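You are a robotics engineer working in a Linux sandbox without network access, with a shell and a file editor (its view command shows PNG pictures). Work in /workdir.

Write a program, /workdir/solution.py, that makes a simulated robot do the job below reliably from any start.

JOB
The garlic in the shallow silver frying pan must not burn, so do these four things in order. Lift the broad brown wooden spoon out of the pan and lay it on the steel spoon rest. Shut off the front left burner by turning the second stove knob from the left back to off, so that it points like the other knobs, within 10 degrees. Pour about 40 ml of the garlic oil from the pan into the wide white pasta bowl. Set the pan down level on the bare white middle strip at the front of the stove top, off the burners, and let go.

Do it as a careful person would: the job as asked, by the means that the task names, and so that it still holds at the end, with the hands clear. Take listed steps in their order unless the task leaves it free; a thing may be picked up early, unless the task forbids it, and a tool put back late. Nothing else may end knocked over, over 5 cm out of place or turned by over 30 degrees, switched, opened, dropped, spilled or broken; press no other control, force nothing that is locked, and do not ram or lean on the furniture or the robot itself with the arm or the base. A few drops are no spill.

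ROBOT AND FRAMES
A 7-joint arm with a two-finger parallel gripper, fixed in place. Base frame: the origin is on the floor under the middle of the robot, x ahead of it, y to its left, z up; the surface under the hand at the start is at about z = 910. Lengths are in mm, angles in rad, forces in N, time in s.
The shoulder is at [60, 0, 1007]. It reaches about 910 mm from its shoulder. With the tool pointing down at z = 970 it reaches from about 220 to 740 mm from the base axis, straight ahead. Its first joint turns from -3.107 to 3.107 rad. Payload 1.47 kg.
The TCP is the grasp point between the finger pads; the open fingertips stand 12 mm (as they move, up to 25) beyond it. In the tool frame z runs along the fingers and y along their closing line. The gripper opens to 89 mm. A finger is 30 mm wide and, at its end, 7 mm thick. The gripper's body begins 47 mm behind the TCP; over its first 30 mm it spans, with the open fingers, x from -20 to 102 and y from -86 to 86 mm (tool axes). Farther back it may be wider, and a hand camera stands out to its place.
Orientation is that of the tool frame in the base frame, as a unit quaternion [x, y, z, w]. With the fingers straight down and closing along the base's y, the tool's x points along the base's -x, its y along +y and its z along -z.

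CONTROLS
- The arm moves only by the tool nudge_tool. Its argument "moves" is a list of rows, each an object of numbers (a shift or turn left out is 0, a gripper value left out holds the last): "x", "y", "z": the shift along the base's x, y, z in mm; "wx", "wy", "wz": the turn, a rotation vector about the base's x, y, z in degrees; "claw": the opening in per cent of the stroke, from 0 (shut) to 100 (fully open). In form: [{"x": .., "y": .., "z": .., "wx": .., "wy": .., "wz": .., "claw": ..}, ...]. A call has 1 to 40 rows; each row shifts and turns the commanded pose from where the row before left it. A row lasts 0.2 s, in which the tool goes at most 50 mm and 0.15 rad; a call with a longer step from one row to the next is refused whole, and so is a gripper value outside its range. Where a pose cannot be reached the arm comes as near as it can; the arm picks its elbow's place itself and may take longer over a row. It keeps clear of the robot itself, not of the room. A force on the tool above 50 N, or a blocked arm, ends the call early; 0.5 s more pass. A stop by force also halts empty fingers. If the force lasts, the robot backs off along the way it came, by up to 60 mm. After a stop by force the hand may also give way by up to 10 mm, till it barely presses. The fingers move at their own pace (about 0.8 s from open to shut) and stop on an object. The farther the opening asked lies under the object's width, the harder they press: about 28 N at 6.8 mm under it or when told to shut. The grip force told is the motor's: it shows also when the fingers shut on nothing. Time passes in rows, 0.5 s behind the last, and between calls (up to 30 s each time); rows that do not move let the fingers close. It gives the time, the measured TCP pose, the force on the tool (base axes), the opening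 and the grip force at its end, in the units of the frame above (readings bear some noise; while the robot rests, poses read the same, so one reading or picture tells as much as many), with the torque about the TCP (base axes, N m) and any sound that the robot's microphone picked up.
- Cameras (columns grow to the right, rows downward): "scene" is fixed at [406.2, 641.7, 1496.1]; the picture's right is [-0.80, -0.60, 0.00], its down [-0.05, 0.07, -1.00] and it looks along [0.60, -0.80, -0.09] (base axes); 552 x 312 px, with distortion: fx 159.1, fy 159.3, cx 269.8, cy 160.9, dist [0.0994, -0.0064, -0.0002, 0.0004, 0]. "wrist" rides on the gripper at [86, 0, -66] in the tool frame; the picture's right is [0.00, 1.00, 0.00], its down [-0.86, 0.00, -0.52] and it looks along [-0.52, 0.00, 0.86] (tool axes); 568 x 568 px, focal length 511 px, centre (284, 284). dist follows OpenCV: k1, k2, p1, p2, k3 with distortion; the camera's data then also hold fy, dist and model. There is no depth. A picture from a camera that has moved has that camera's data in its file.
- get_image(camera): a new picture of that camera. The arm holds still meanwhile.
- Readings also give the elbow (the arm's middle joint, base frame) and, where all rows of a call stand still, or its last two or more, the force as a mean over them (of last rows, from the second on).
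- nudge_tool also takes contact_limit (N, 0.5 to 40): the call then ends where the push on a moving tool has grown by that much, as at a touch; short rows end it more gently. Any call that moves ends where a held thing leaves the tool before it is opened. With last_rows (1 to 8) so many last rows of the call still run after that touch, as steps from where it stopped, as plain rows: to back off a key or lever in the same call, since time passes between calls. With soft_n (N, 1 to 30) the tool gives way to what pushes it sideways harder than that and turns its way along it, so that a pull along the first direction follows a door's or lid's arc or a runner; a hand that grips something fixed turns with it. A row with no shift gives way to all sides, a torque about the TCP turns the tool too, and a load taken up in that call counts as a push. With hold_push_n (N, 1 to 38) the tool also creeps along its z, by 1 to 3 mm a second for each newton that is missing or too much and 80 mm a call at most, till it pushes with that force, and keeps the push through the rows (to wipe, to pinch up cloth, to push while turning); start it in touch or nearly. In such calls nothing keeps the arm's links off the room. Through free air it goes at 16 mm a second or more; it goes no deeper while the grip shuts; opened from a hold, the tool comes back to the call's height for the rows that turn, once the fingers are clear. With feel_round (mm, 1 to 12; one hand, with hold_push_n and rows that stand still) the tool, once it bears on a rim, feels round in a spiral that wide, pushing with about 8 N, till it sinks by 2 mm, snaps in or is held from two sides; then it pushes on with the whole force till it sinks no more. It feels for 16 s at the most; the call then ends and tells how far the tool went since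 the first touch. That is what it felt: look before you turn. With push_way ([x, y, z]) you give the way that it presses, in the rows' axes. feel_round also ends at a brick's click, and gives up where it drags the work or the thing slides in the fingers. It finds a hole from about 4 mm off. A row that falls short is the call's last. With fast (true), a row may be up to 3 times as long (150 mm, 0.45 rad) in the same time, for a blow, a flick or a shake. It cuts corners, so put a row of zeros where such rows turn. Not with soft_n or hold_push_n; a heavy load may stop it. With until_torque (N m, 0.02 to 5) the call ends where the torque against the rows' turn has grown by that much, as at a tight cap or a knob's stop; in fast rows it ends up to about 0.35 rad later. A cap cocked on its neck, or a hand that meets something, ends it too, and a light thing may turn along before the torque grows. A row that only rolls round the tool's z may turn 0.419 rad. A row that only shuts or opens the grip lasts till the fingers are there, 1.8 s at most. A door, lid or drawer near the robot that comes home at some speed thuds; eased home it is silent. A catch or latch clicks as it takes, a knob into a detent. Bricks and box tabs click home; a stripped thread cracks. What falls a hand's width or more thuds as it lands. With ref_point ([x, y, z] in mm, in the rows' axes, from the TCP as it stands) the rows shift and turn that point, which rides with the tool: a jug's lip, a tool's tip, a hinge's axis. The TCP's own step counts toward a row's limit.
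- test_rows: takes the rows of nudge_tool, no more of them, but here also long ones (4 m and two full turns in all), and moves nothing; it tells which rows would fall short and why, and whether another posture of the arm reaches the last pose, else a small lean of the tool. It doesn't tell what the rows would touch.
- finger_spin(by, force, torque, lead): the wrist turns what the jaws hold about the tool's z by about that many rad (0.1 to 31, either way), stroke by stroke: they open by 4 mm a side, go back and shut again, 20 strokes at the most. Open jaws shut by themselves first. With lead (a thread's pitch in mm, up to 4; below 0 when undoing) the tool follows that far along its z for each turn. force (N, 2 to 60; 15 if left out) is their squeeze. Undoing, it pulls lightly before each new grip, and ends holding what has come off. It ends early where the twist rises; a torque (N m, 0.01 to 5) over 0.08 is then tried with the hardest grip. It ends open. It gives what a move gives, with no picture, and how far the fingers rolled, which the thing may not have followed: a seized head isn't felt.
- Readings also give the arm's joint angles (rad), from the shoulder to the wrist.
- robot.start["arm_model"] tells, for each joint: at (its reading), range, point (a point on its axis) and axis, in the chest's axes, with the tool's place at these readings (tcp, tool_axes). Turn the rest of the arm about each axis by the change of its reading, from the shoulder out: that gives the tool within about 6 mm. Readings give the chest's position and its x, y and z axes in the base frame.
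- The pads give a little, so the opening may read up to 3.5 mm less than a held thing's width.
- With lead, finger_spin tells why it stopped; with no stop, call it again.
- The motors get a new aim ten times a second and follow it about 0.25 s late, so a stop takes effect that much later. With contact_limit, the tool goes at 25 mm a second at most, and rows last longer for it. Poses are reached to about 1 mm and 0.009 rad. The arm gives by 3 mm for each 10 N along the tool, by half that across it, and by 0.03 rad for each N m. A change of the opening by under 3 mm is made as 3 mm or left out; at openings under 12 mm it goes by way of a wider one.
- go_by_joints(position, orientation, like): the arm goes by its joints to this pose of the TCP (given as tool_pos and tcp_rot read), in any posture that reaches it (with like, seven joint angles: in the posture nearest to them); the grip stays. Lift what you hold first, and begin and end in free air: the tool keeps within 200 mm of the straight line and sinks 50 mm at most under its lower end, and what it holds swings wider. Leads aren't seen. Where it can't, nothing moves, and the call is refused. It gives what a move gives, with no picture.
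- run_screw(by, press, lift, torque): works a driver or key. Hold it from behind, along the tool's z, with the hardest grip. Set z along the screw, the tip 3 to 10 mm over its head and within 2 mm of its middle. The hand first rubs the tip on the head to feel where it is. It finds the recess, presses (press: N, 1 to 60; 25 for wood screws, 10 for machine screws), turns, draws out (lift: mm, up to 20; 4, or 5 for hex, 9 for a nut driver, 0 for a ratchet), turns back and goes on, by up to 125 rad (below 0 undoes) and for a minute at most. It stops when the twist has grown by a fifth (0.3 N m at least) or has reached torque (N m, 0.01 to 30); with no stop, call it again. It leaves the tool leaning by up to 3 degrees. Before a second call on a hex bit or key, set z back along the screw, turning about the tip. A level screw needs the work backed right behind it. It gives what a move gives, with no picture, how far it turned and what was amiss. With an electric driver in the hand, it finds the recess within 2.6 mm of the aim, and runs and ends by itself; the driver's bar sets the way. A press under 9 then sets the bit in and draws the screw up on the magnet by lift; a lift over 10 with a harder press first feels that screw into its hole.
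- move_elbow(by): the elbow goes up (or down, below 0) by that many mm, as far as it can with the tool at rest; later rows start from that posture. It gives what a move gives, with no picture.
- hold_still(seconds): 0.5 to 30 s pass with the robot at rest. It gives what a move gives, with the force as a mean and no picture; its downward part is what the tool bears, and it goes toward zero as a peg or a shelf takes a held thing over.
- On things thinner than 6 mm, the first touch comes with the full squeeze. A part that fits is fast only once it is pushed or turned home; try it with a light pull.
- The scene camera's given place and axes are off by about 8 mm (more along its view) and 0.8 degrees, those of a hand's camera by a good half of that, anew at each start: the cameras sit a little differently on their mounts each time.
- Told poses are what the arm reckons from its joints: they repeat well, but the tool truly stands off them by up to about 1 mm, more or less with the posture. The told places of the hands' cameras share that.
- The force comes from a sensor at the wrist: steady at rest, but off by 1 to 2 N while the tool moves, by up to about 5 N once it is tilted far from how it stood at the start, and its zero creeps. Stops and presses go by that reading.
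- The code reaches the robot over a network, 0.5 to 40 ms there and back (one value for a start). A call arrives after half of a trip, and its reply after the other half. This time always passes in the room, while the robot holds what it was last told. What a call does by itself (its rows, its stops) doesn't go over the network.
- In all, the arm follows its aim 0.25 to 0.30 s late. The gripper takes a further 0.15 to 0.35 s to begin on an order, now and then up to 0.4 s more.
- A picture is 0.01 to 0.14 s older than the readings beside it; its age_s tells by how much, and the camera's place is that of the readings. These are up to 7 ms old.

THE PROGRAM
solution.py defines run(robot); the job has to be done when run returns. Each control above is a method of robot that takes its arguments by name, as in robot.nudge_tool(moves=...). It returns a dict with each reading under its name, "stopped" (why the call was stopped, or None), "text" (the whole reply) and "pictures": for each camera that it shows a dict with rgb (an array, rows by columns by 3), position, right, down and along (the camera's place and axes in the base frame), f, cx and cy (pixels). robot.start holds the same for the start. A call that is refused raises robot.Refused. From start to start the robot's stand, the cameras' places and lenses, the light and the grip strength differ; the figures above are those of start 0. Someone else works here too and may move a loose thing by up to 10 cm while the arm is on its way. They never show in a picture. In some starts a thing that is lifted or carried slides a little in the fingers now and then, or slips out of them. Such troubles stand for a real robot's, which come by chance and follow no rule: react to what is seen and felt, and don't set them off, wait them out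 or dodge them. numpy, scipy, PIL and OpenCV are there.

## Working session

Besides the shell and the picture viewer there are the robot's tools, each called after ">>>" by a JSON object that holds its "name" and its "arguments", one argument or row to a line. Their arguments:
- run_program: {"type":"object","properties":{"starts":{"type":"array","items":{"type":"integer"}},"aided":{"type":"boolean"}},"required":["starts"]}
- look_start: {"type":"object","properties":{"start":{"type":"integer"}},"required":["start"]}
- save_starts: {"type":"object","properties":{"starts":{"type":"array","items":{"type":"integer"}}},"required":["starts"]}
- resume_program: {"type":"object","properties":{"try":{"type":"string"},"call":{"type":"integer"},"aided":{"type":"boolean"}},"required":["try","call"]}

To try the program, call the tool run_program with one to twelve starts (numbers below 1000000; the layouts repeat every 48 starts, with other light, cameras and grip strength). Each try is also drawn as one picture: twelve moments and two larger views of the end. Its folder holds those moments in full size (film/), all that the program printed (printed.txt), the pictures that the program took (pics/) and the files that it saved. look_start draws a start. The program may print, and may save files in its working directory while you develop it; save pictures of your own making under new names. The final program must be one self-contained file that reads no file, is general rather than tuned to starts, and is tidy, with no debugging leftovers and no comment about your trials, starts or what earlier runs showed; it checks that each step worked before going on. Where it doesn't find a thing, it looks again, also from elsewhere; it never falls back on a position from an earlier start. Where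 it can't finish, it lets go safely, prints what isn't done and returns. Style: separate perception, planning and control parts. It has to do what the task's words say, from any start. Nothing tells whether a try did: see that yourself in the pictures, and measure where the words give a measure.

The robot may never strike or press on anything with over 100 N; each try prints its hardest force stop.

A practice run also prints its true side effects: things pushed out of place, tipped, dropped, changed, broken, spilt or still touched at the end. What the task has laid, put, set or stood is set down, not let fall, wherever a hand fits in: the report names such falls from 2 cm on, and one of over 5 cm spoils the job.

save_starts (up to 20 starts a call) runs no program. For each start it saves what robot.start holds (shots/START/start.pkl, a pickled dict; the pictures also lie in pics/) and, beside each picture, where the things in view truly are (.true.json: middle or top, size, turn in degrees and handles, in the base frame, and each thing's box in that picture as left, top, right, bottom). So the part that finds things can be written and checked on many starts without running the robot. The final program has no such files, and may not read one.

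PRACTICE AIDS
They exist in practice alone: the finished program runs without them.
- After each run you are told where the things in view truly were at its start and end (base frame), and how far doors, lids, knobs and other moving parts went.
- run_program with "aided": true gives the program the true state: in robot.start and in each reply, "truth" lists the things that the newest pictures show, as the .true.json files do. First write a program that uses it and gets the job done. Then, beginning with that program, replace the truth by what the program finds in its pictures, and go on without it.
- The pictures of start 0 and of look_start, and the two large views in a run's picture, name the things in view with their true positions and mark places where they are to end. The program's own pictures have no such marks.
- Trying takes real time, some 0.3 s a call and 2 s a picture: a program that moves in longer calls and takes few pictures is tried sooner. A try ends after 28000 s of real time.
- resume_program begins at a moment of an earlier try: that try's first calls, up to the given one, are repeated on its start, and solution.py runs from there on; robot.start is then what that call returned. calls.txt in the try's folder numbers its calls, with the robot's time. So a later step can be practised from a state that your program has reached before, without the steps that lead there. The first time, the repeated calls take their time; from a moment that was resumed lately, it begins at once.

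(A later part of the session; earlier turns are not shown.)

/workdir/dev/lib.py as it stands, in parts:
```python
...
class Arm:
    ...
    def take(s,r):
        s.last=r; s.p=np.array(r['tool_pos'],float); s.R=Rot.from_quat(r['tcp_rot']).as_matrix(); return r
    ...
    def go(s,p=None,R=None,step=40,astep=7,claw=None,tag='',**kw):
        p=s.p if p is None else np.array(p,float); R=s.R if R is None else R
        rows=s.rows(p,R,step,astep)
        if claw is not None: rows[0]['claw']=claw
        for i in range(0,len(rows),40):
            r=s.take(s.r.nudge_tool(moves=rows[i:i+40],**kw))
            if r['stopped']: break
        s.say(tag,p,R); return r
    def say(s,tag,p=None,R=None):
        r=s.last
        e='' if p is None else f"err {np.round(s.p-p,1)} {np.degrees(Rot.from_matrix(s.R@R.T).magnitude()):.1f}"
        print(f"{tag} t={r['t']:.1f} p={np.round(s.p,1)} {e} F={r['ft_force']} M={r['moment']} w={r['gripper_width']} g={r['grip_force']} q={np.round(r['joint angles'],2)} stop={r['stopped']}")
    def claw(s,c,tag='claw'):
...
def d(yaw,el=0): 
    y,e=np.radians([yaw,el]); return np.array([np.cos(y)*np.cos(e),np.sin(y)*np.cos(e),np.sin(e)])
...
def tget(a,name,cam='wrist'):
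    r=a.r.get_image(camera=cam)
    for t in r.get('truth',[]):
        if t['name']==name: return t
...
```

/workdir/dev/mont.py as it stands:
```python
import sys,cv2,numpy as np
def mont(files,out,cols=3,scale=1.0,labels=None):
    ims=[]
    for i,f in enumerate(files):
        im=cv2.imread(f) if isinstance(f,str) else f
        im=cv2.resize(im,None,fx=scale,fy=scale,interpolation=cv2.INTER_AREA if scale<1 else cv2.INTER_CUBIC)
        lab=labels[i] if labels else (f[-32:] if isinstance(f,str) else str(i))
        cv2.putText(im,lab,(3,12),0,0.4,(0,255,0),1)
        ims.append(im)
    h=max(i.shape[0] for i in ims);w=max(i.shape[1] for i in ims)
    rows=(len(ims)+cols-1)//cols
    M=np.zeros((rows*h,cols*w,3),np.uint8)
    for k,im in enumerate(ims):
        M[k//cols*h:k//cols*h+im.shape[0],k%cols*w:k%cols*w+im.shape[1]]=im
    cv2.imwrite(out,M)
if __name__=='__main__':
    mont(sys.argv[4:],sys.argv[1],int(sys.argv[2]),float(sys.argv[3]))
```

>>> {"name": "resume_program", "arguments": {
  "try": "010_start0",
  "call": 41,
  "aided": true
}}

```text
start 0: the program ran to its end; ended at 74 s after 19 calls; force stops 0; side effects: frying pan is still touched; picture: runs/013_start0/film.png
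truly, at the start (base frame, mm): wooden spoon middle [369.0, -452.0, 985.0], turned 147.0 degrees; spoon rest middle [252.0, -711.0, 930.0], turned -91.0 degrees; front left burner knob middle [485.0, -303.0, 838.0], turned to 90.0 degrees (shut 0.0, open 165.0); frying pan middle [408.0, -429.0, 978.0], turned 152.0 degrees; pasta bowl middle [62.0, -469.0, 956.0], turned 180.0 degrees; stove middle strip top [281.0, -435.0, 914.0], turned 180.0 degrees; burner grate middle [62.0, -472.0, 922.0], turned 180.0 degrees; stock pot lid middle [62.0, -699.0, 1094.0], turned -90.0 degrees; stock pot middle [62.0, -699.0, 1003.0], turned -90.0 degrees; burner grate middle [62.0, -696.0, 922.0], turned 0.0 degrees; oven knob middle [283.0, -303.0, 838.0], turned to 0.0 degrees (shut 0.0, open 265.0); burner grate middle [500.0, -472.0, 922.0], turned -180.0 degrees
truly, at the end (base frame, mm): wooden spoon middle [248.0, -663.0, 943.0], turned 89.0 degrees; spoon rest middle [252.0, -711.0, 930.0], turned -91.0 degrees; front left burner knob middle [485.0, -303.0, 838.0], turned to -0.0 degrees (shut 0.0, open 165.0); frying pan middle [415.0, -433.0, 1022.0], turned 152.0 degrees; pasta bowl middle [62.0, -469.0, 956.0], turned 180.0 degrees; burner grate middle [500.0, -473.0, 922.0], turned -180.0 degrees; burner grate middle [62.0, -472.0, 922.0], turned 180.0 degrees; back left burner knob middle [585.0, -303.0, 838.0], turned to 0.0 degrees (shut 0.0, open 165.0); saucepan middle [425.0, -684.0, 993.0], turned 155.0 degrees; burner grate middle [500.0, -696.0, 922.0], turned 0.0 degrees; cast iron griddle middle [552.0, -699.0, 1027.0], turned 30.0 degrees; stock pot lid middle [62.0, -699.0, 1094.0], turned -90.0 degrees; stock pot middle [62.0, -699.0, 1003.0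], turned -90.0 degrees; burner grate middle [62.0, -696.0, 922.0], turned 0.0 degrees
truly, parts that move: front left burner knob turns from 0 (shut) to 165 (open) degrees: 90 at the start, -0 to 90 on the way, -0 at the end; oven knob turns from 0 (shut) to 265 (open) degrees: 0 at the start, 0 to 0 on the way, 0 at the end; back left burner knob turns from 0 (shut) to 165 (open) degrees: 0 at the start, 0 to 0 on the way, 0 at the end
[1.7, 0.7, 1.2] M=[0.13, 0.02, -0.23] w=55.2 g=0.0 q=[-1.62 -1.11  1.28  2.5  -0.33  0.81  1.61] stop=None
 t=57.1 p=[ 347.6 -284.4 1009.5] err [-0.   0.3 -0.9] 0.6 F=[2.1, 0.9, 1.1] M=[0.17, 0.03, -0.31] w=55.2 g=0.0 q=[-1.69 -1.62  1.58  2.79  0.56  0.36  2.85] stop=None
 t=58.0 p=[ 343.6 -343.5 1003.1] err [0.2 0.5 0.6] 0.5 F=[2.2, 0.4, 1.7] M=[0.22, 0.03, -0.33] w=55.2 g=0.1 q=[-1.96 -1.55  1.65  2.73  0.77  0.13  2.68] stop=None
in t=61.2 p=[ 339.7 -391.7  996.6] err [-0.3 -0.2  0.3] 0.2 F=[2.0, 0.6, 1.5] M=[0.19, 0.03, -0.3] w=55.2 g=0.0 q=[-2.19 -1.41  1.69  2.66  0.78 -0.09  2.63] stop=None
raise t=63.2 p=[ 339.8 -391.5 1011.9] err [-0.2 -0.  -1.4] 0.4 F=[2.1, 0.5, -2.9] M=[0.32, 0.14, -0.31] w=56.0 g=2.1 q=[-2.18 -1.42  1.66  2.65  0.87 -0.07  2.73] stop=None
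{'name': 'frying pan', 'centre': [411.0, -429.0, 988.0], 'size': [468.0, 265.0, 88.0], 'yaw': 152.0, 'tilt': 3, 'foot_top_z': [930.0, 1047.0], 'handles': [[282.0, -359.0, 1026.0]]}
claw t=64.3 p=[ 339.8 -391.8 1012.4]  F=[1.8, 0.8, -2.9] M=[0.29, 0.13, -0.3] w=43.6 g=2.0 q=[-2.19 -1.42  1.66  2.65  0.87 -0.07  2.73] stop=None
{'name': 'frying pan', 'centre': [411.0, -432.0, 992.0], 'size': [468.0, 265.0, 88.0], 'yaw': 152.0, 'tilt': 4, 'foot_top_z': [928.0, 1055.0], 'handles': [[282.0, -364.0, 1033.0]]}
raise t=66.2 p=[ 340.8 -391.6 1020.2] err [ 0.8 -0.1 -1.1] 2.3 F=[1.8, 0.8, -7.8] M=[0.85, 1.27, -0.28] w=44.8 g=18.1 q=[-2.18 -1.4   1.62  2.64  0.88 -0.04  2.72] stop=None
{'name': 'frying pan', 'centre': [415.0, -432.0, 997.0], 'size': [468.0, 265.0, 88.0], 'yaw': 152.0, 'tilt': 6, 'foot_top_z': [929.0, 1065.0], 'handles': [[287.0, -364.0, 1042.0]]}
lift t=67.9 p=[ 340.7 -391.7 1030.8] err [-0.1 -0.1  0.6] 2.0 F=[2.3, -0.1, -8.5] M=[0.89, 1.36, -0.4] w=44.8 g=16.9 q=[-2.17 -1.41  1.6   2.63  0.89 -0.03  2.73] stop=None
{'name': 'frying pan', 'centre': [416.0, -433.0, 1011.0], 'size': [468.0, 265.0, 88.0], 'yaw': 152.0, 'tilt': 4, 'foot_top_z': [951.0, 1071.0], 'handles': [[287.0, -364.0, 1051.0]]}
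lift t=70.0 p=[ 340.4 -391.5 1042.1] err [-0.3  0.2  1.3] 0.3 F=[2.0, 0.6, -8.7] M=[0.97, 1.46, -0.3] w=44.8 g=17.5 q=[-2.17 -1.4   1.57  2.63  0.88 -0.02  2.71] stop=None
{'name': 'frying pan', 'centre': [415.0, -433.0, 1022.0], 'size': [468.0, 265.0, 88.0], 'yaw': 152.0, 'tilt': 4, 'foot_top_z': [962.0, 1082.0], 'handles': [[286.0, -364.0, 1062.0]]}
ref t=73.6 p=[ 340.2 -391.5 1042.1]  F=[2.1, 0.6, -8.8] M=[0.96, 1.46, -0.32] w=44.8 g=16.9 q=[-2.17 -1.4   1.57  2.63  0.88 -0.02  2.71] stop=None
```

```bash
cd /workdir/runs/013*; head -7 printed.txt | cut -c1-220;  tail -2 calls.txt; cd pics; python3 /workdir/dev/mont.py /tmp/a.png 4 0.7 $(ls *.png | tail -8)
```

```text
claw t=51.9 p=[ 484.8 -150.3  949.9]  F=[1.8, 0.4, 1.2] M=[0.15, 0.07, -0.26] w=55.2 g=0.1 q=[-1.62 -1.16  1.63  2.37 -0.22  0.75  1.77] stop=None
 t=53.4 p=[ 379.4 -248.  1050.5] err [ 0.7  0.5 -0.5] 0.4 F=[1.7, 0.7, 1.2] M=[0.13, 0.02, -0.23] w=55.2 g=0.0 q=[-1.62 -1.11  1.28  2.5  -0.33  0.81  1.61] stop=None
 t=57.1 p=[ 347.6 -284.4 1009.5] err [-0.   0.3 -0.9] 0.6 F=[2.1, 0.9, 1.1] M=[0.17, 0.03, -0.31] w=55.2 g=0.0 q=[-1.69 -1.62  1.58  2.79  0.56  0.36  2.85] stop=None
 t=58.0 p=[ 343.6 -343.5 1003.1] err [0.2 0.5 0.6] 0.5 F=[2.2, 0.4, 1.7] M=[0.22, 0.03, -0.33] w=55.2 g=0.1 q=[-1.96 -1.55  1.65  2.73  0.77  0.13  2.68] stop=None
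in t=61.2 p=[ 339.7 -391.7  996.6] err [-0.3 -0.2  0.3] 0.2 F=[2.0, 0.6, 1.5] M=[0.19, 0.03, -0.3] w=55.2 g=0.0 q=[-2.19 -1.41  1.69  2.66  0.78 -0.09  2.63] stop=None
raise t=63.2 p=[ 339.8 -391.5 1011.9] err [-0.2 -0.  -1.4] 0.4 F=[2.1, 0.5, -2.9] M=[0.32, 0.14, -0.31] w=56.0 g=2.1 q=[-2.18 -1.42  1.66  2.65  0.87 -0.07  2.73] stop=None
{'name': 'frying pan', 'centre': [411.0, -429.0, 988.0], 'size': [468.0, 265.0, 88.0], 'yaw': 152.0, 'tilt': 3, 'foot_top_z': [930.0, 1047.0], 'handles': [[282.0, -359.0, 1026.0]]}
59 73.6 s hold_still
60 73.6 s get_image
```

View /tmp/a.png

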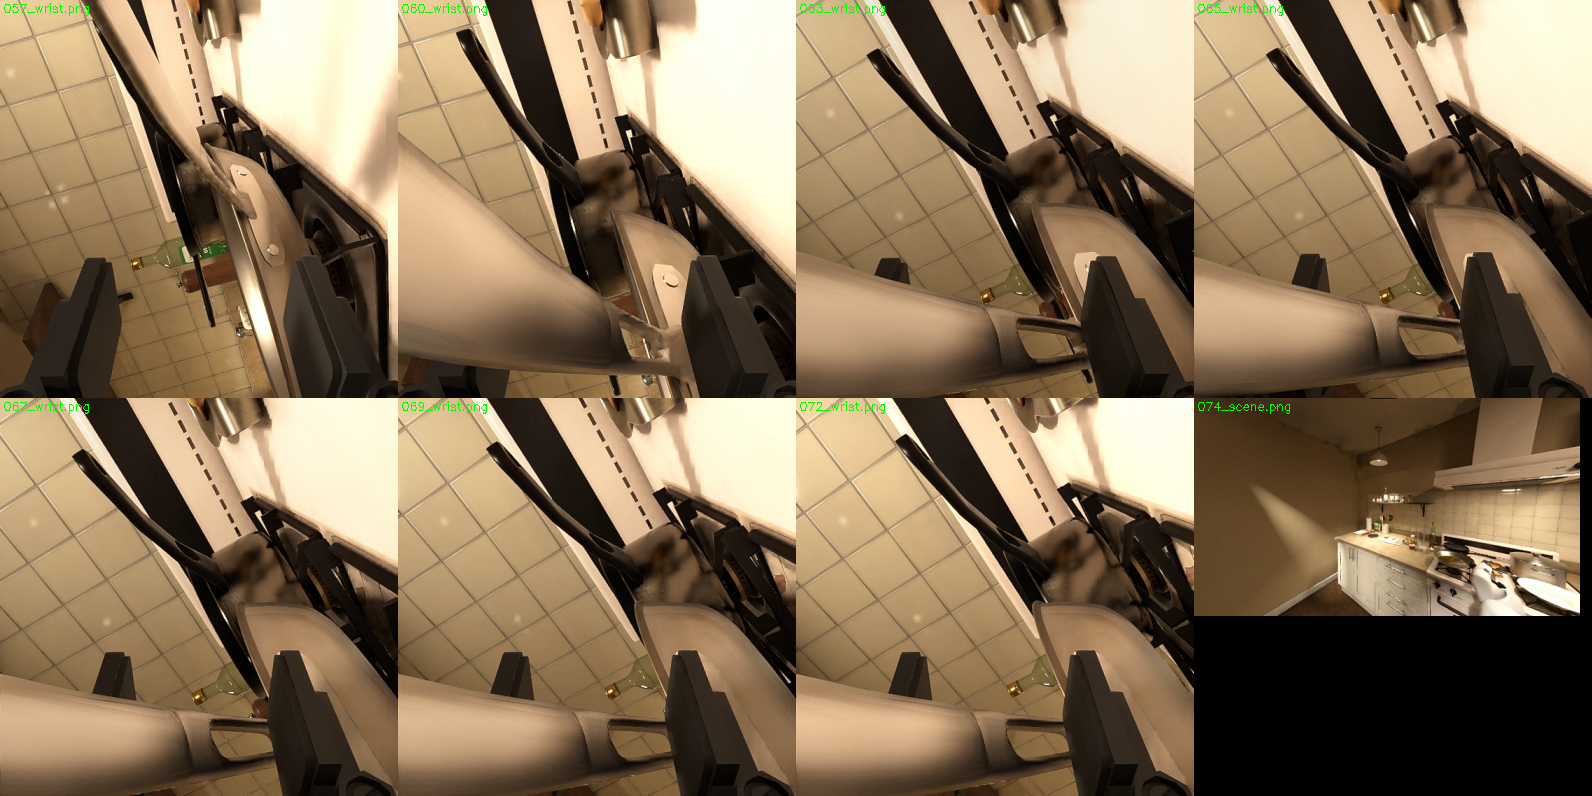

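```bash
cd /workdir; cat > solution.py <<'E'
import sys; sys.path.insert(0,'/workdir/dev')
from lib import *
def sf(yaw,tilt): return np.column_stack([d(yaw,tilt),d(yaw+90),d(yaw,tilt+90)])
def run(robot):
    a=Arm(robot)
    S=sf(152,4.0); o=np.array([415,-433,1022.])-S@[101.5,0,44]
    lipT=a.R.T@(o+S@[-135,0,46]-a.p); ST=a.R.T@S
    def put(lip,yaw,tilt,**k):
        R=sf(yaw,tilt)@ST.T; return a.go(np.array(lip)-R@lipT,R,**k)
    def cen(c,yaw,tilt,**k): return put(np.array(c)+sf(yaw,tilt)@[-135,0,46],yaw,tilt,**k)
    def weigh(n=6,s=0.5):
        v=[]
        for i in range(n):
            r=a.take(robot.hold_still(seconds=s)); v.append(r['ft_force']+r['moment'])
        v=np.array(v); print('W t=',r['t'],v.mean(0).round(3),v.std(0).round(3),r['gripper_width'],r['grip_force'],[l for l in r['text'].split('\n') if 'ound' in l or 'heard' in l])
    cen([490,-470,1030],152,0,step=8,astep=2); print(tget(a,'frying pan'))
    cen([380,-420,1040],110,0,step=8,astep=2); print(tget(a,'frying pan'))
    put([70,-480,1086],70,0,step=8,astep=2); print(tget(a,'frying pan'))
    weigh(); weigh(3,3); weigh()
    for b in (10,18,21,23,25,27,29):
        put([70,-480,max(1010,1040-b*2)],70,b,step=5,astep=1); weigh(4,1)
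        if b>20: print(a.r.get_image(camera='scene')['truth'].__repr__().count('ml'))
    print(tget(a,'frying pan'), tget(a,'pasta bowl','scene'))
    put([70,-480,1040],70,10,step=5,astep=2)
    put([70,-480,1086],70,0,step=8,astep=2); weigh(); weigh(3,3); print(tget(a,'frying pan'))
E
```

```text
(no output)
```

>>> {"name": "resume_program", "arguments": {
  "try": "013_start0",
  "call": 60,
  "aided": true
}}

```text
start 0: the program ran to its end; ended at 188 s after 76 calls; force stops 0; side effects: frying pan is still touched; picture: runs/014_start0/film.png
truly, at the start (base frame, mm): wooden spoon middle [369.0, -452.0, 985.0], turned 147.0 degrees; spoon rest middle [252.0, -711.0, 930.0], turned -91.0 degrees; front left burner knob middle [485.0, -303.0, 838.0], turned to 90.0 degrees (shut 0.0, open 165.0); frying pan middle [408.0, -429.0, 978.0], turned 152.0 degrees; pasta bowl middle [62.0, -469.0, 956.0], turned 180.0 degrees; stove middle strip top [281.0, -435.0, 914.0], turned 180.0 degrees; burner grate middle [62.0, -472.0, 922.0], turned 180.0 degrees; stock pot lid middle [62.0, -699.0, 1094.0], turned -90.0 degrees; stock pot middle [62.0, -699.0, 1003.0], turned -90.0 degrees; burner grate middle [62.0, -696.0, 922.0], turned 0.0 degrees; oven knob middle [283.0, -303.0, 838.0], turned to 0.0 degrees (shut 0.0, open 265.0); burner grate middle [500.0, -472.0, 922.0], turned -180.0 degrees
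truly, at the end (base frame, mm): wooden spoon middle [248.0, -663.0, 943.0], turned 89.0 degrees; spoon rest middle [252.0, -711.0, 930.0], turned -91.0 degrees; front left burner knob middle [485.0, -303.0, 838.0], turned to -0.0 degrees (shut 0.0, open 165.0); frying pan middle [151.0, -259.0, 1085.0], turned 70.0 degrees; pasta bowl middle [62.0, -469.0, 956.0], turned 180.0 degrees; stove middle strip top [281.0, -435.0, 914.0], turned 180.0 degrees; oven knob middle [283.0, -303.0, 838.0], turned to 0.0 degrees (shut 0.0, open 265.0); burner grate middle [62.0, -472.0, 922.0], turned 180.0 degrees
truly, parts that move: front left burner knob turns from 0 (shut) to 165 (open) degrees: 90 at the start, -0 to 90 on the way, -0 at the end; oven knob turns from 0 (shut) to 265 (open) degrees: 0 at the start, 0 to 0 on the way, 0 at the end; back left burner knob turns from 0 (shut) to 165 (open) degrees: 0 at the start, 0 to 0 on the way, 0 at the end
  0.112 0.083 0.004 0.008 0.017] 44.8 17.4 []
 t=130.6 p=[ 173.1 -201.5 1137.5] err [ 0.1 -0.4  0.1] 0.3 F=[-0.4, 2.9, -9.0] M=[1.21, -0.67, 0.42] w=44.8 g=17.2 q=[-2.47 -1.78  1.04  2.17  0.05  1.77  2.86] stop=None
W t= 136.6 [-0.375  2.925 -9.025  1.228 -0.688  0.41 ] [0.083 0.043 0.083 0.004 0.015 0.007] 44.8 17.1 []
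0
 t=137.8 p=[ 171.6 -205.8 1147.9] err [ 0.2 -0.3  0.2] 0.4 F=[-0.4, 3.1, -9.0] M=[1.18, -0.67, 0.44] w=44.4 g=16.7 q=[-2.5  -1.74  1.02  2.14  0.03  1.76  2.84] stop=None
W t= 143.8 [-0.525  3.05  -9.025  1.197 -0.682  0.435] [0.083 0.05  0.109 0.008 0.015 0.005] 44.4 17.1 []
0
 t=145.0 p=[ 169.3 -209.8 1158. ] err [-0.4  0.4  0.2] 0.5 F=[-0.6, 3.0, -9.3] M=[1.16, -0.65, 0.42] w=44.4 g=16.4 q=[-2.52 -1.7   1.    2.11  0.01  1.77  2.81] stop=None
W t= 151.1 [-0.525  3.    -9.125  1.152 -0.668  0.42 ] [0.043 0.071 0.043 0.004 0.008 0.012] 44.4 16.4 []
0
 t=152.2 p=[ 168.8 -215.6 1168.1] err [ 0.9 -0.4  0.3] 0.3 F=[-0.4, 2.9, -9.0] M=[1.13, -0.66, 0.41] w=44.0 g=15.8 q=[-2.54 -1.66  1.    2.09 -0.01  1.76  2.78] stop=None
W t= 158.3 [-0.5    3.1   -9.15   1.128 -0.65   0.432] [0.071 0.071 0.05  0.004 0.01  0.011] 44.0 16.0 []
0
 t=159.5 p=[ 166.1 -220.1 1177.2] err [ 0.1  0.4 -0.3] 0.2 F=[-0.5, 3.1, -9.0] M=[1.08, -0.66, 0.44] w=44.0 g=15.5 q=[-2.57 -1.62  0.98  2.06 -0.02  1.76  2.75] stop=None
W t= 165.5 [-0.5    3.25  -9.125  1.078 -0.64   0.448] [0.071 0.112 0.043 0.004 0.007 0.013] 44.0 15.5 []
0
{'name': 'frying pan', 'centre': [141.0, -285.0, 1123.0], 'size': [468.0, 265.0, 88.0], 'yaw': 70.0, 'tilt': 28, 'foot_top_z': [973.0, 1273.0], 'handles': [[182.0, -175.0, 1220.0]]} {'name': 'pasta bowl', 'centre': [62.0, -469.0, 956.0], 'size': [230.0, 226.0, 45.0], 'yaw': 180.0, 'tilt': 0, 'foot_top_z': [934.0, 979.0]}
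 t=169.4 p=[ 179.  -183.6 1108.7] err [-0.5 -0.2  0.4] 0.5 F=[-0.4, 2.8, -8.5] M=[1.39, -0.83, 0.42] w=44.0 g=15.4 q=[-2.38 -1.94  1.1   2.24  0.1   1.78  3.  ] stop=None
 t=171.1 p=[ 182.  -179.6 1105.9] err [ 0.1 -2.8  7.5] 4.7 F=[-0.4, 3.1, -8.9] M=[1.47, -0.79, 0.45] w=44.0 g=15.1 q=[-2.38 -2.01  1.1   2.25  0.12  1.78  3.05] stop=None
W t= 177.2 [-0.4    3.267 -8.767  1.455 -0.8    0.472] [0.    0.075 0.047 0.008 0.006 0.007] 44.0 16.0 []
W t= 187.7 [-0.367  3.267 -8.633  1.453 -0.813  0.473] [0.047 0.047 0.047 0.005 0.009 0.005] 44.0 15.0 []
{'name': 'frying pan', 'centre': [151.0, -259.0, 1085.0], 'size': [468.0, 265.0, 88.0], 'yaw': 70.0, 'tilt': 4, 'foot_top_z': [1024.0, 1147.0], 'handles': [[202.0, -122.0, 1126.0]]}
```

```bash
cd /workdir/runs/014*; cat printed.txt | cut -c1-220;  tail -1 calls.txt
```

```text
 t=75.8 p=[ 325.3 -380.5 1088.4] err [ 0.8 -0.1  0. ] 0.4 F=[2.7, 0.6, -8.7] M=[0.97, 1.45, -0.32] w=44.8 g=17.6 q=[-2.11 -1.39  1.44  2.67  0.88  0.    2.66] stop=None
{'name': 'frying pan', 'centre': [401.0, -422.0, 1075.0], 'size': [468.0, 265.0, 88.0], 'yaw': 152.0, 'tilt': 0, 'foot_top_z': [1029.0, 1121.0], 'handles': [[270.0, -352.0, 1103.0]]}
 t=80.7 p=[ 316.3 -255.2 1102.7] err [ -0.7 -12.5   4.3] 4.5 F=[0.8, 1.9, -9.4] M=[1.55, 0.58, 0.06] w=44.8 g=17.0 q=[-2.15 -2.01  1.14  2.27  0.46  1.31  3.05] stop=None
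{'name': 'frying pan', 'centre': [350.0, -334.0, 1086.0], 'size': [468.0, 265.0, 88.0], 'yaw': 114.0, 'tilt': 2, 'foot_top_z': [1034.0, 1138.0], 'handles': [[290.0, -199.0, 1120.0]]}
 t=81.9 p=[ 304.3 -249.1 1104.6] err [122.4 -72.3   6.2] 40.3 F=[0.7, 2.1, -8.8] M=[1.6, 0.42, 0.14] w=44.8 g=17.3 q=[-2.17 -2.01  1.13  2.26  0.42  1.36  3.05] stop=None
{'name': 'frying pan', 'centre': [333.0, -330.0, 1087.0], 'size': [468.0, 265.0, 88.0], 'yaw': 110.0, 'tilt': 2, 'foot_top_z': [1033.0, 1141.0], 'handles': [[282.0, -191.0, 1122.0]]}
W t= 88.0 [ 0.7    2.033 -8.933  1.612  0.427  0.133] [0.058 0.075 0.075 0.009 0.007 0.009] 44.8 17.1 []
W t= 98.6 [ 0.7    1.967 -9.     1.607  0.433  0.123] [0.082 0.047 0.    0.005 0.005 0.012] 44.8 17.2 []
W t= 104.6 [ 0.7    2.033 -8.917  1.61   0.427  0.133] [0.058 0.094 0.069 0.01  0.011 0.012] 44.8 17.5 []
 t=114.7 p=[ 181.8 -182.6 1086. ] err [ 2.3  0.8 -2.3] 0.6 F=[-0.2, 3.1, -8.7] M=[1.38, -0.77, 0.48] w=44.8 g=16.8 q=[-2.35 -1.99  1.15  2.26  0.15  1.8   3.03] stop=None
W t= 120.8 [-0.225  3.125 -9.1    1.4   -0.72   0.452] [0.043 0.043 0.    0.    0.    0.004] 44.8 17.8 []
 t=123.1 p=[ 175.5 -195.9 1121.1] err [ 0.3 -0.7 -0.6] 0.5 F=[-0.4, 2.9, -9.2] M=[1.27, -0.68, 0.42] w=44.8 g=17.2 q=[-2.44 -1.84  1.07  2.2   0.08  1.78  2.92] stop=None
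W t= 129.2 [-0.45   3.05  -9.175  1.272 -0.692  0.435] [0.05  0.112 0.083 0.004 0.008 0.017] 44.8 17.4 []
 t=130.6 p=[ 173.1 -201.5 1137.5] err [ 0.1 -0.4  0.1] 0.3 F=[-0.4, 2.9, -9.0] M=[1.21, -0.67, 0.42] w=44.8 g=17.2 q=[-2.47 -1.78  1.04  2.17  0.05  1.77  2.86] stop=None
W t= 136.6 [-0.375  2.925 -9.025  1.228 -0.688  0.41 ] [0.083 0.043 0.083 0.004 0.015 0.007] 44.8 17.1 []
0
 t=137.8 p=[ 171.6 -205.8 1147.9] err [ 0.2 -0.3  0.2] 0.4 F=[-0.4, 3.1, -9.0] M=[1.18, -0.67, 0.44] w=44.4 g=16.7 q=[-2.5  -1.74  1.02  2.14  0.03  1.76  2.84] stop=None
W t= 143.8 [-0.525  3.05  -9.025  1.197 -0.682  0.435] [0.083 0.05  0.109 0.008 0.015 0.005] 44.4 17.1 []
0
 t=145.0 p=[ 169.3 -209.8 1158. ] err [-0.4  0.4  0.2] 0.5 F=[-0.6, 3.0, -9.3] M=[1.16, -0.65, 0.42] w=44.4 g=16.4 q=[-2.52 -1.7   1.    2.11  0.01  1.77  2.81] stop=None
W t= 151.1 [-0.525  3.    -9.125  1.152 -0.668  0.42 ] [0.043 0.071 0.043 0.004 0.008 0.012] 44.4 16.4 []
0
 t=152.2 p=[ 168.8 -215.6 1168.1] err [ 0.9 -0.4  0.3] 0.3 F=[-0.4, 2.9, -9.0] M=[1.13, -0.66, 0.41] w=44.0 g=15.8 q=[-2.54 -1.66  1.    2.09 -0.01  1.76  2.78] stop=None
W t= 158.3 [-0.5    3.1   -9.15   1.128 -0.65   0.432] [0.071 0.071 0.05  0.004 0.01  0.011] 44.0 16.0 []
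0
 t=159.5 p=[ 166.1 -220.1 1177.2] err [ 0.1  0.4 -0.3] 0.2 F=[-0.5, 3.1, -9.0] M=[1.08, -0.66, 0.44] w=44.0 g=15.5 q=[-2.57 -1.62  0.98  2.06 -0.02  1.76  2.75] stop=None
W t= 165.5 [-0.5    3.25  -9.125  1.078 -0.64   0.448] [0.071 0.112 0.043 0.004 0.007 0.013] 44.0 15.5 []
0
{'name': 'frying pan', 'centre': [141.0, -285.0, 1123.0], 'size': [468.0, 265.0, 88.0], 'yaw': 70.0, 'tilt': 28, 'foot_top_z': [973.0, 1273.0], 'handles': [[182.0, -175.0, 1220.0]]} {'name': 'pasta bowl', 'centre': [62.0
 t=169.4 p=[ 179.  -183.6 1108.7] err [-0.5 -0.2  0.4] 0.5 F=[-0.4, 2.8, -8.5] M=[1.39, -0.83, 0.42] w=44.0 g=15.4 q=[-2.38 -1.94  1.1   2.24  0.1   1.78  3.  ] stop=None
 t=171.1 p=[ 182.  -179.6 1105.9] err [ 0.1 -2.8  7.5] 4.7 F=[-0.4, 3.1, -8.9] M=[1.47, -0.79, 0.45] w=44.0 g=15.1 q=[-2.38 -2.01  1.1   2.25  0.12  1.78  3.05] stop=None
W t= 177.2 [-0.4    3.267 -8.767  1.455 -0.8    0.472] [0.    0.075 0.047 0.008 0.006 0.007] 44.0 16.0 []
W t= 187.7 [-0.367  3.267 -8.633  1.453 -0.813  0.473] [0.047 0.047 0.047 0.005 0.009 0.005] 44.0 15.0 []
{'name': 'frying pan', 'centre': [151.0, -259.0, 1085.0], 'size': [468.0, 265.0, 88.0], 'yaw': 70.0, 'tilt': 4, 'foot_top_z': [1024.0, 1147.0], 'handles': [[202.0, -122.0, 1126.0]]}
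136 187.8 s get_image
```

```bash
cd /workdir; ls; ls dev runs; cat dev/lib.py; cat solution.py
```

```text
dev
pics
runs
shots
solution.py
start0
dev:
__pycache__
ba.py
geo.py
kin.py
lib.py
m1.py
m2.py
m3.py
m4.py
mont.py
t1.py
tab.py

runs:
002_start1
005_start0
006_start0
007_start0
008_start0
009_start0
010_start0
011_start0
012_start0
013_start0
014_start0
import numpy as np, time, pickle
from scipy.spatial.transform import Rotation as Rot
def unit(v):
    v=np.asarray(v,float); return v/np.linalg.norm(v)
def frame(z,x):
    z=unit(z); x=np.asarray(x,float); x=unit(x-z*(x@z)); return np.column_stack([x,np.cross(z,x),z])
def rot(axis,deg): return Rot.from_rotvec(unit(axis)*np.radians(deg)).as_matrix()
CAM=np.array([86,0,-66.]); CAMR=np.column_stack([[0,1,0],unit([-0.856,0,-0.517]),unit([-0.517,0,0.856])])
def campose(eye,target,down):
    a=unit(np.array(target,float)-eye); d=np.array(down,float); d=unit(d-a*(d@a)); r=np.cross(d,a)
    R=np.column_stack([r,d,a])@CAMR.T
    return np.array(eye,float)-R@CAM,R
class Arm:
    def __init__(s,robot):
        s.r=robot; s.take(robot.start)
    def take(s,r):
        s.last=r; s.p=np.array(r['tool_pos'],float); s.R=Rot.from_quat(r['tcp_rot']).as_matrix(); return r
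    def rows(s,p,R,step=40,astep=7,p0=None,R0=None):
        p0=s.p if p0 is None else p0; R0=s.R if R0 is None else R0
        d=np.array(p,float)-p0; w=np.degrees(Rot.from_matrix(R@R0.T).as_rotvec())
        n=int(max(1,np.ceil(np.linalg.norm(d)/step),np.ceil(np.linalg.norm(w)/astep)))
        return [dict(zip(('x','y','z','wx','wy','wz'),map(float,np.r_[d,w]/n))) for _ in range(n)]
    def go(s,p=None,R=None,step=40,astep=7,claw=None,tag='',**kw):
        p=s.p if p is None else np.array(p,float); R=s.R if R is None else R
        rows=s.rows(p,R,step,astep)
        if claw is not None: rows[0]['claw']=claw
        for i in range(0,len(rows),40):
            r=s.take(s.r.nudge_tool(moves=rows[i:i+40],**kw))
            if r['stopped']: break
        s.say(tag,p,R); return r
    def say(s,tag,p=None,R=None):
        r=s.last
        e='' if p is None else f"err {np.round(s.p-p,1)} {np.degrees(Rot.from_matrix(s.R@R.T).magnitude()):.1f}"
        print(f"{tag} t={r['t']:.1f} p={np.round(s.p,1)} {e} F={r['ft_force']} M={r['moment']} w={r['gripper_width']} g={r['grip_force']} q={np.round(r['joint angles'],2)} stop={r['stopped']}")
    def claw(s,c,tag='claw'):
        r=s.take(s.r.nudge_tool(moves=[{'claw':c}])); s.say(tag); return r
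    def pic(s,cam='wrist'):
        return s.r.get_image(camera=cam)['pictures'][cam]
    def look(s,eye,target,down,tag='look'):
        p,R=campose(np.array(eye,float),target,down); s.go(p,R,tag=tag); return s.pic()
def jgo(a,p,R,like=None,tag='jgo'):
    kw={} if like is None else dict(like=[float(x) for x in like])
    try:
        a.take(a.r.go_by_joints(position=[float(x) for x in p],orientation=[float(x) for x in Rot.from_matrix(R).as_quat()],**kw))
    except a.r.Refused as e:
        print(tag,'refused',e); return False
    a.say(tag,np.array(p,float),R); return True
def d(yaw,el=0): 
    y,e=np.radians([yaw,el]); return np.array([np.cos(y)*np.cos(e),np.sin(y)*np.cos(e),np.sin(e)])
def pitched(yaw,pitch):
    "tool points away from direction yaw, down by pitch; camera on top/far side"
    return frame(-d(yaw,pitch),d(yaw,pitch+90))
def orbit(a,t,yaw,el,dist,tag='o'):
    t=np.array(t,float); eye=t+dist*d(yaw,el)
    return a.look(eye,t,d(yaw,el-90),tag=f'{tag} {yaw} {el}')
def truth(r,*names):
    for t in r.get('truth',[]):
        if any(n in t['name'] for n in names): print('   ',{k:v for k,v in t.items() if k not in('box',)})
def tget(a,name,cam='wrist'):
    r=a.r.get_image(camera=cam)
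    for t in r.get('truth',[]):
        if t['name']==name: return t
def hookR(psi,gam,th,sl=18,flip=False):
    U=d(psi,sl); Vv=d(psi-90); N=d(psi,sl+90); g,t=np.radians([gam,th])
    z=-(np.sin(g)*Vv+np.cos(g)*U); x0=np.sin(g)*U-np.cos(g)*Vv
    x=np.cos(t)*x0-np.sin(t)*N
    return frame(z,-x if flip else x)
import sys; sys.path.insert(0,'/workdir/dev')
from lib import *
def sf(yaw,tilt): return np.column_stack([d(yaw,tilt),d(yaw+90),d(yaw,tilt+90)])
def run(robot):
    a=Arm(robot)
    S=sf(152,4.0); o=np.array([415,-433,1022.])-S@[101.5,0,44]
    lipT=a.R.T@(o+S@[-135,0,46]-a.p); ST=a.R.T@S
    def put(lip,yaw,tilt,**k):
        R=sf(yaw,tilt)@ST.T; return a.go(np.array(lip)-R@lipT,R,**k)
    def cen(c,yaw,tilt,**k): return put(np.array(c)+sf(yaw,tilt)@[-135,0,46],yaw,tilt,**k)
    def weigh(n=6,s=0.5):
        v=[]
        for i in range(n):
            r=a.take(robot.hold_still(seconds=s)); v.append(r['ft_force']+r['moment'])
        v=np.array(v); print('W t=',r['t'],v.mean(0).round(3),v.std(0).round(3),r['gripper_width'],r['grip_force'],[l for l in r['text'].split('\n') if 'ound' in l or 'heard' in l])
    cen([490,-470,1030],152,0,step=8,astep=2); print(tget(a,'frying pan'))
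    cen([380,-420,1040],110,0,step=8,astep=2); print(tget(a,'frying pan'))
    put([70,-480,1086],70,0,step=8,astep=2); print(tget(a,'frying pan'))
    weigh(); weigh(3,3); weigh()
    for b in (10,18,21,23,25,27,29):
        put([70,-480,max(1010,1040-b*2)],70,b,step=5,astep=1); weigh(4,1)
        if b>20: print(a.r.get_image(camera='scene')['truth'].__repr__().count('ml'))
    print(tget(a,'frying pan'), tget(a,'pasta bowl','scene'))
    put([70,-480,1040],70,10,step=5,astep=2)
    put([70,-480,1086],70,0,step=8,astep=2); weigh(); weigh(3,3); print(tget(a,'frying pan'))
```

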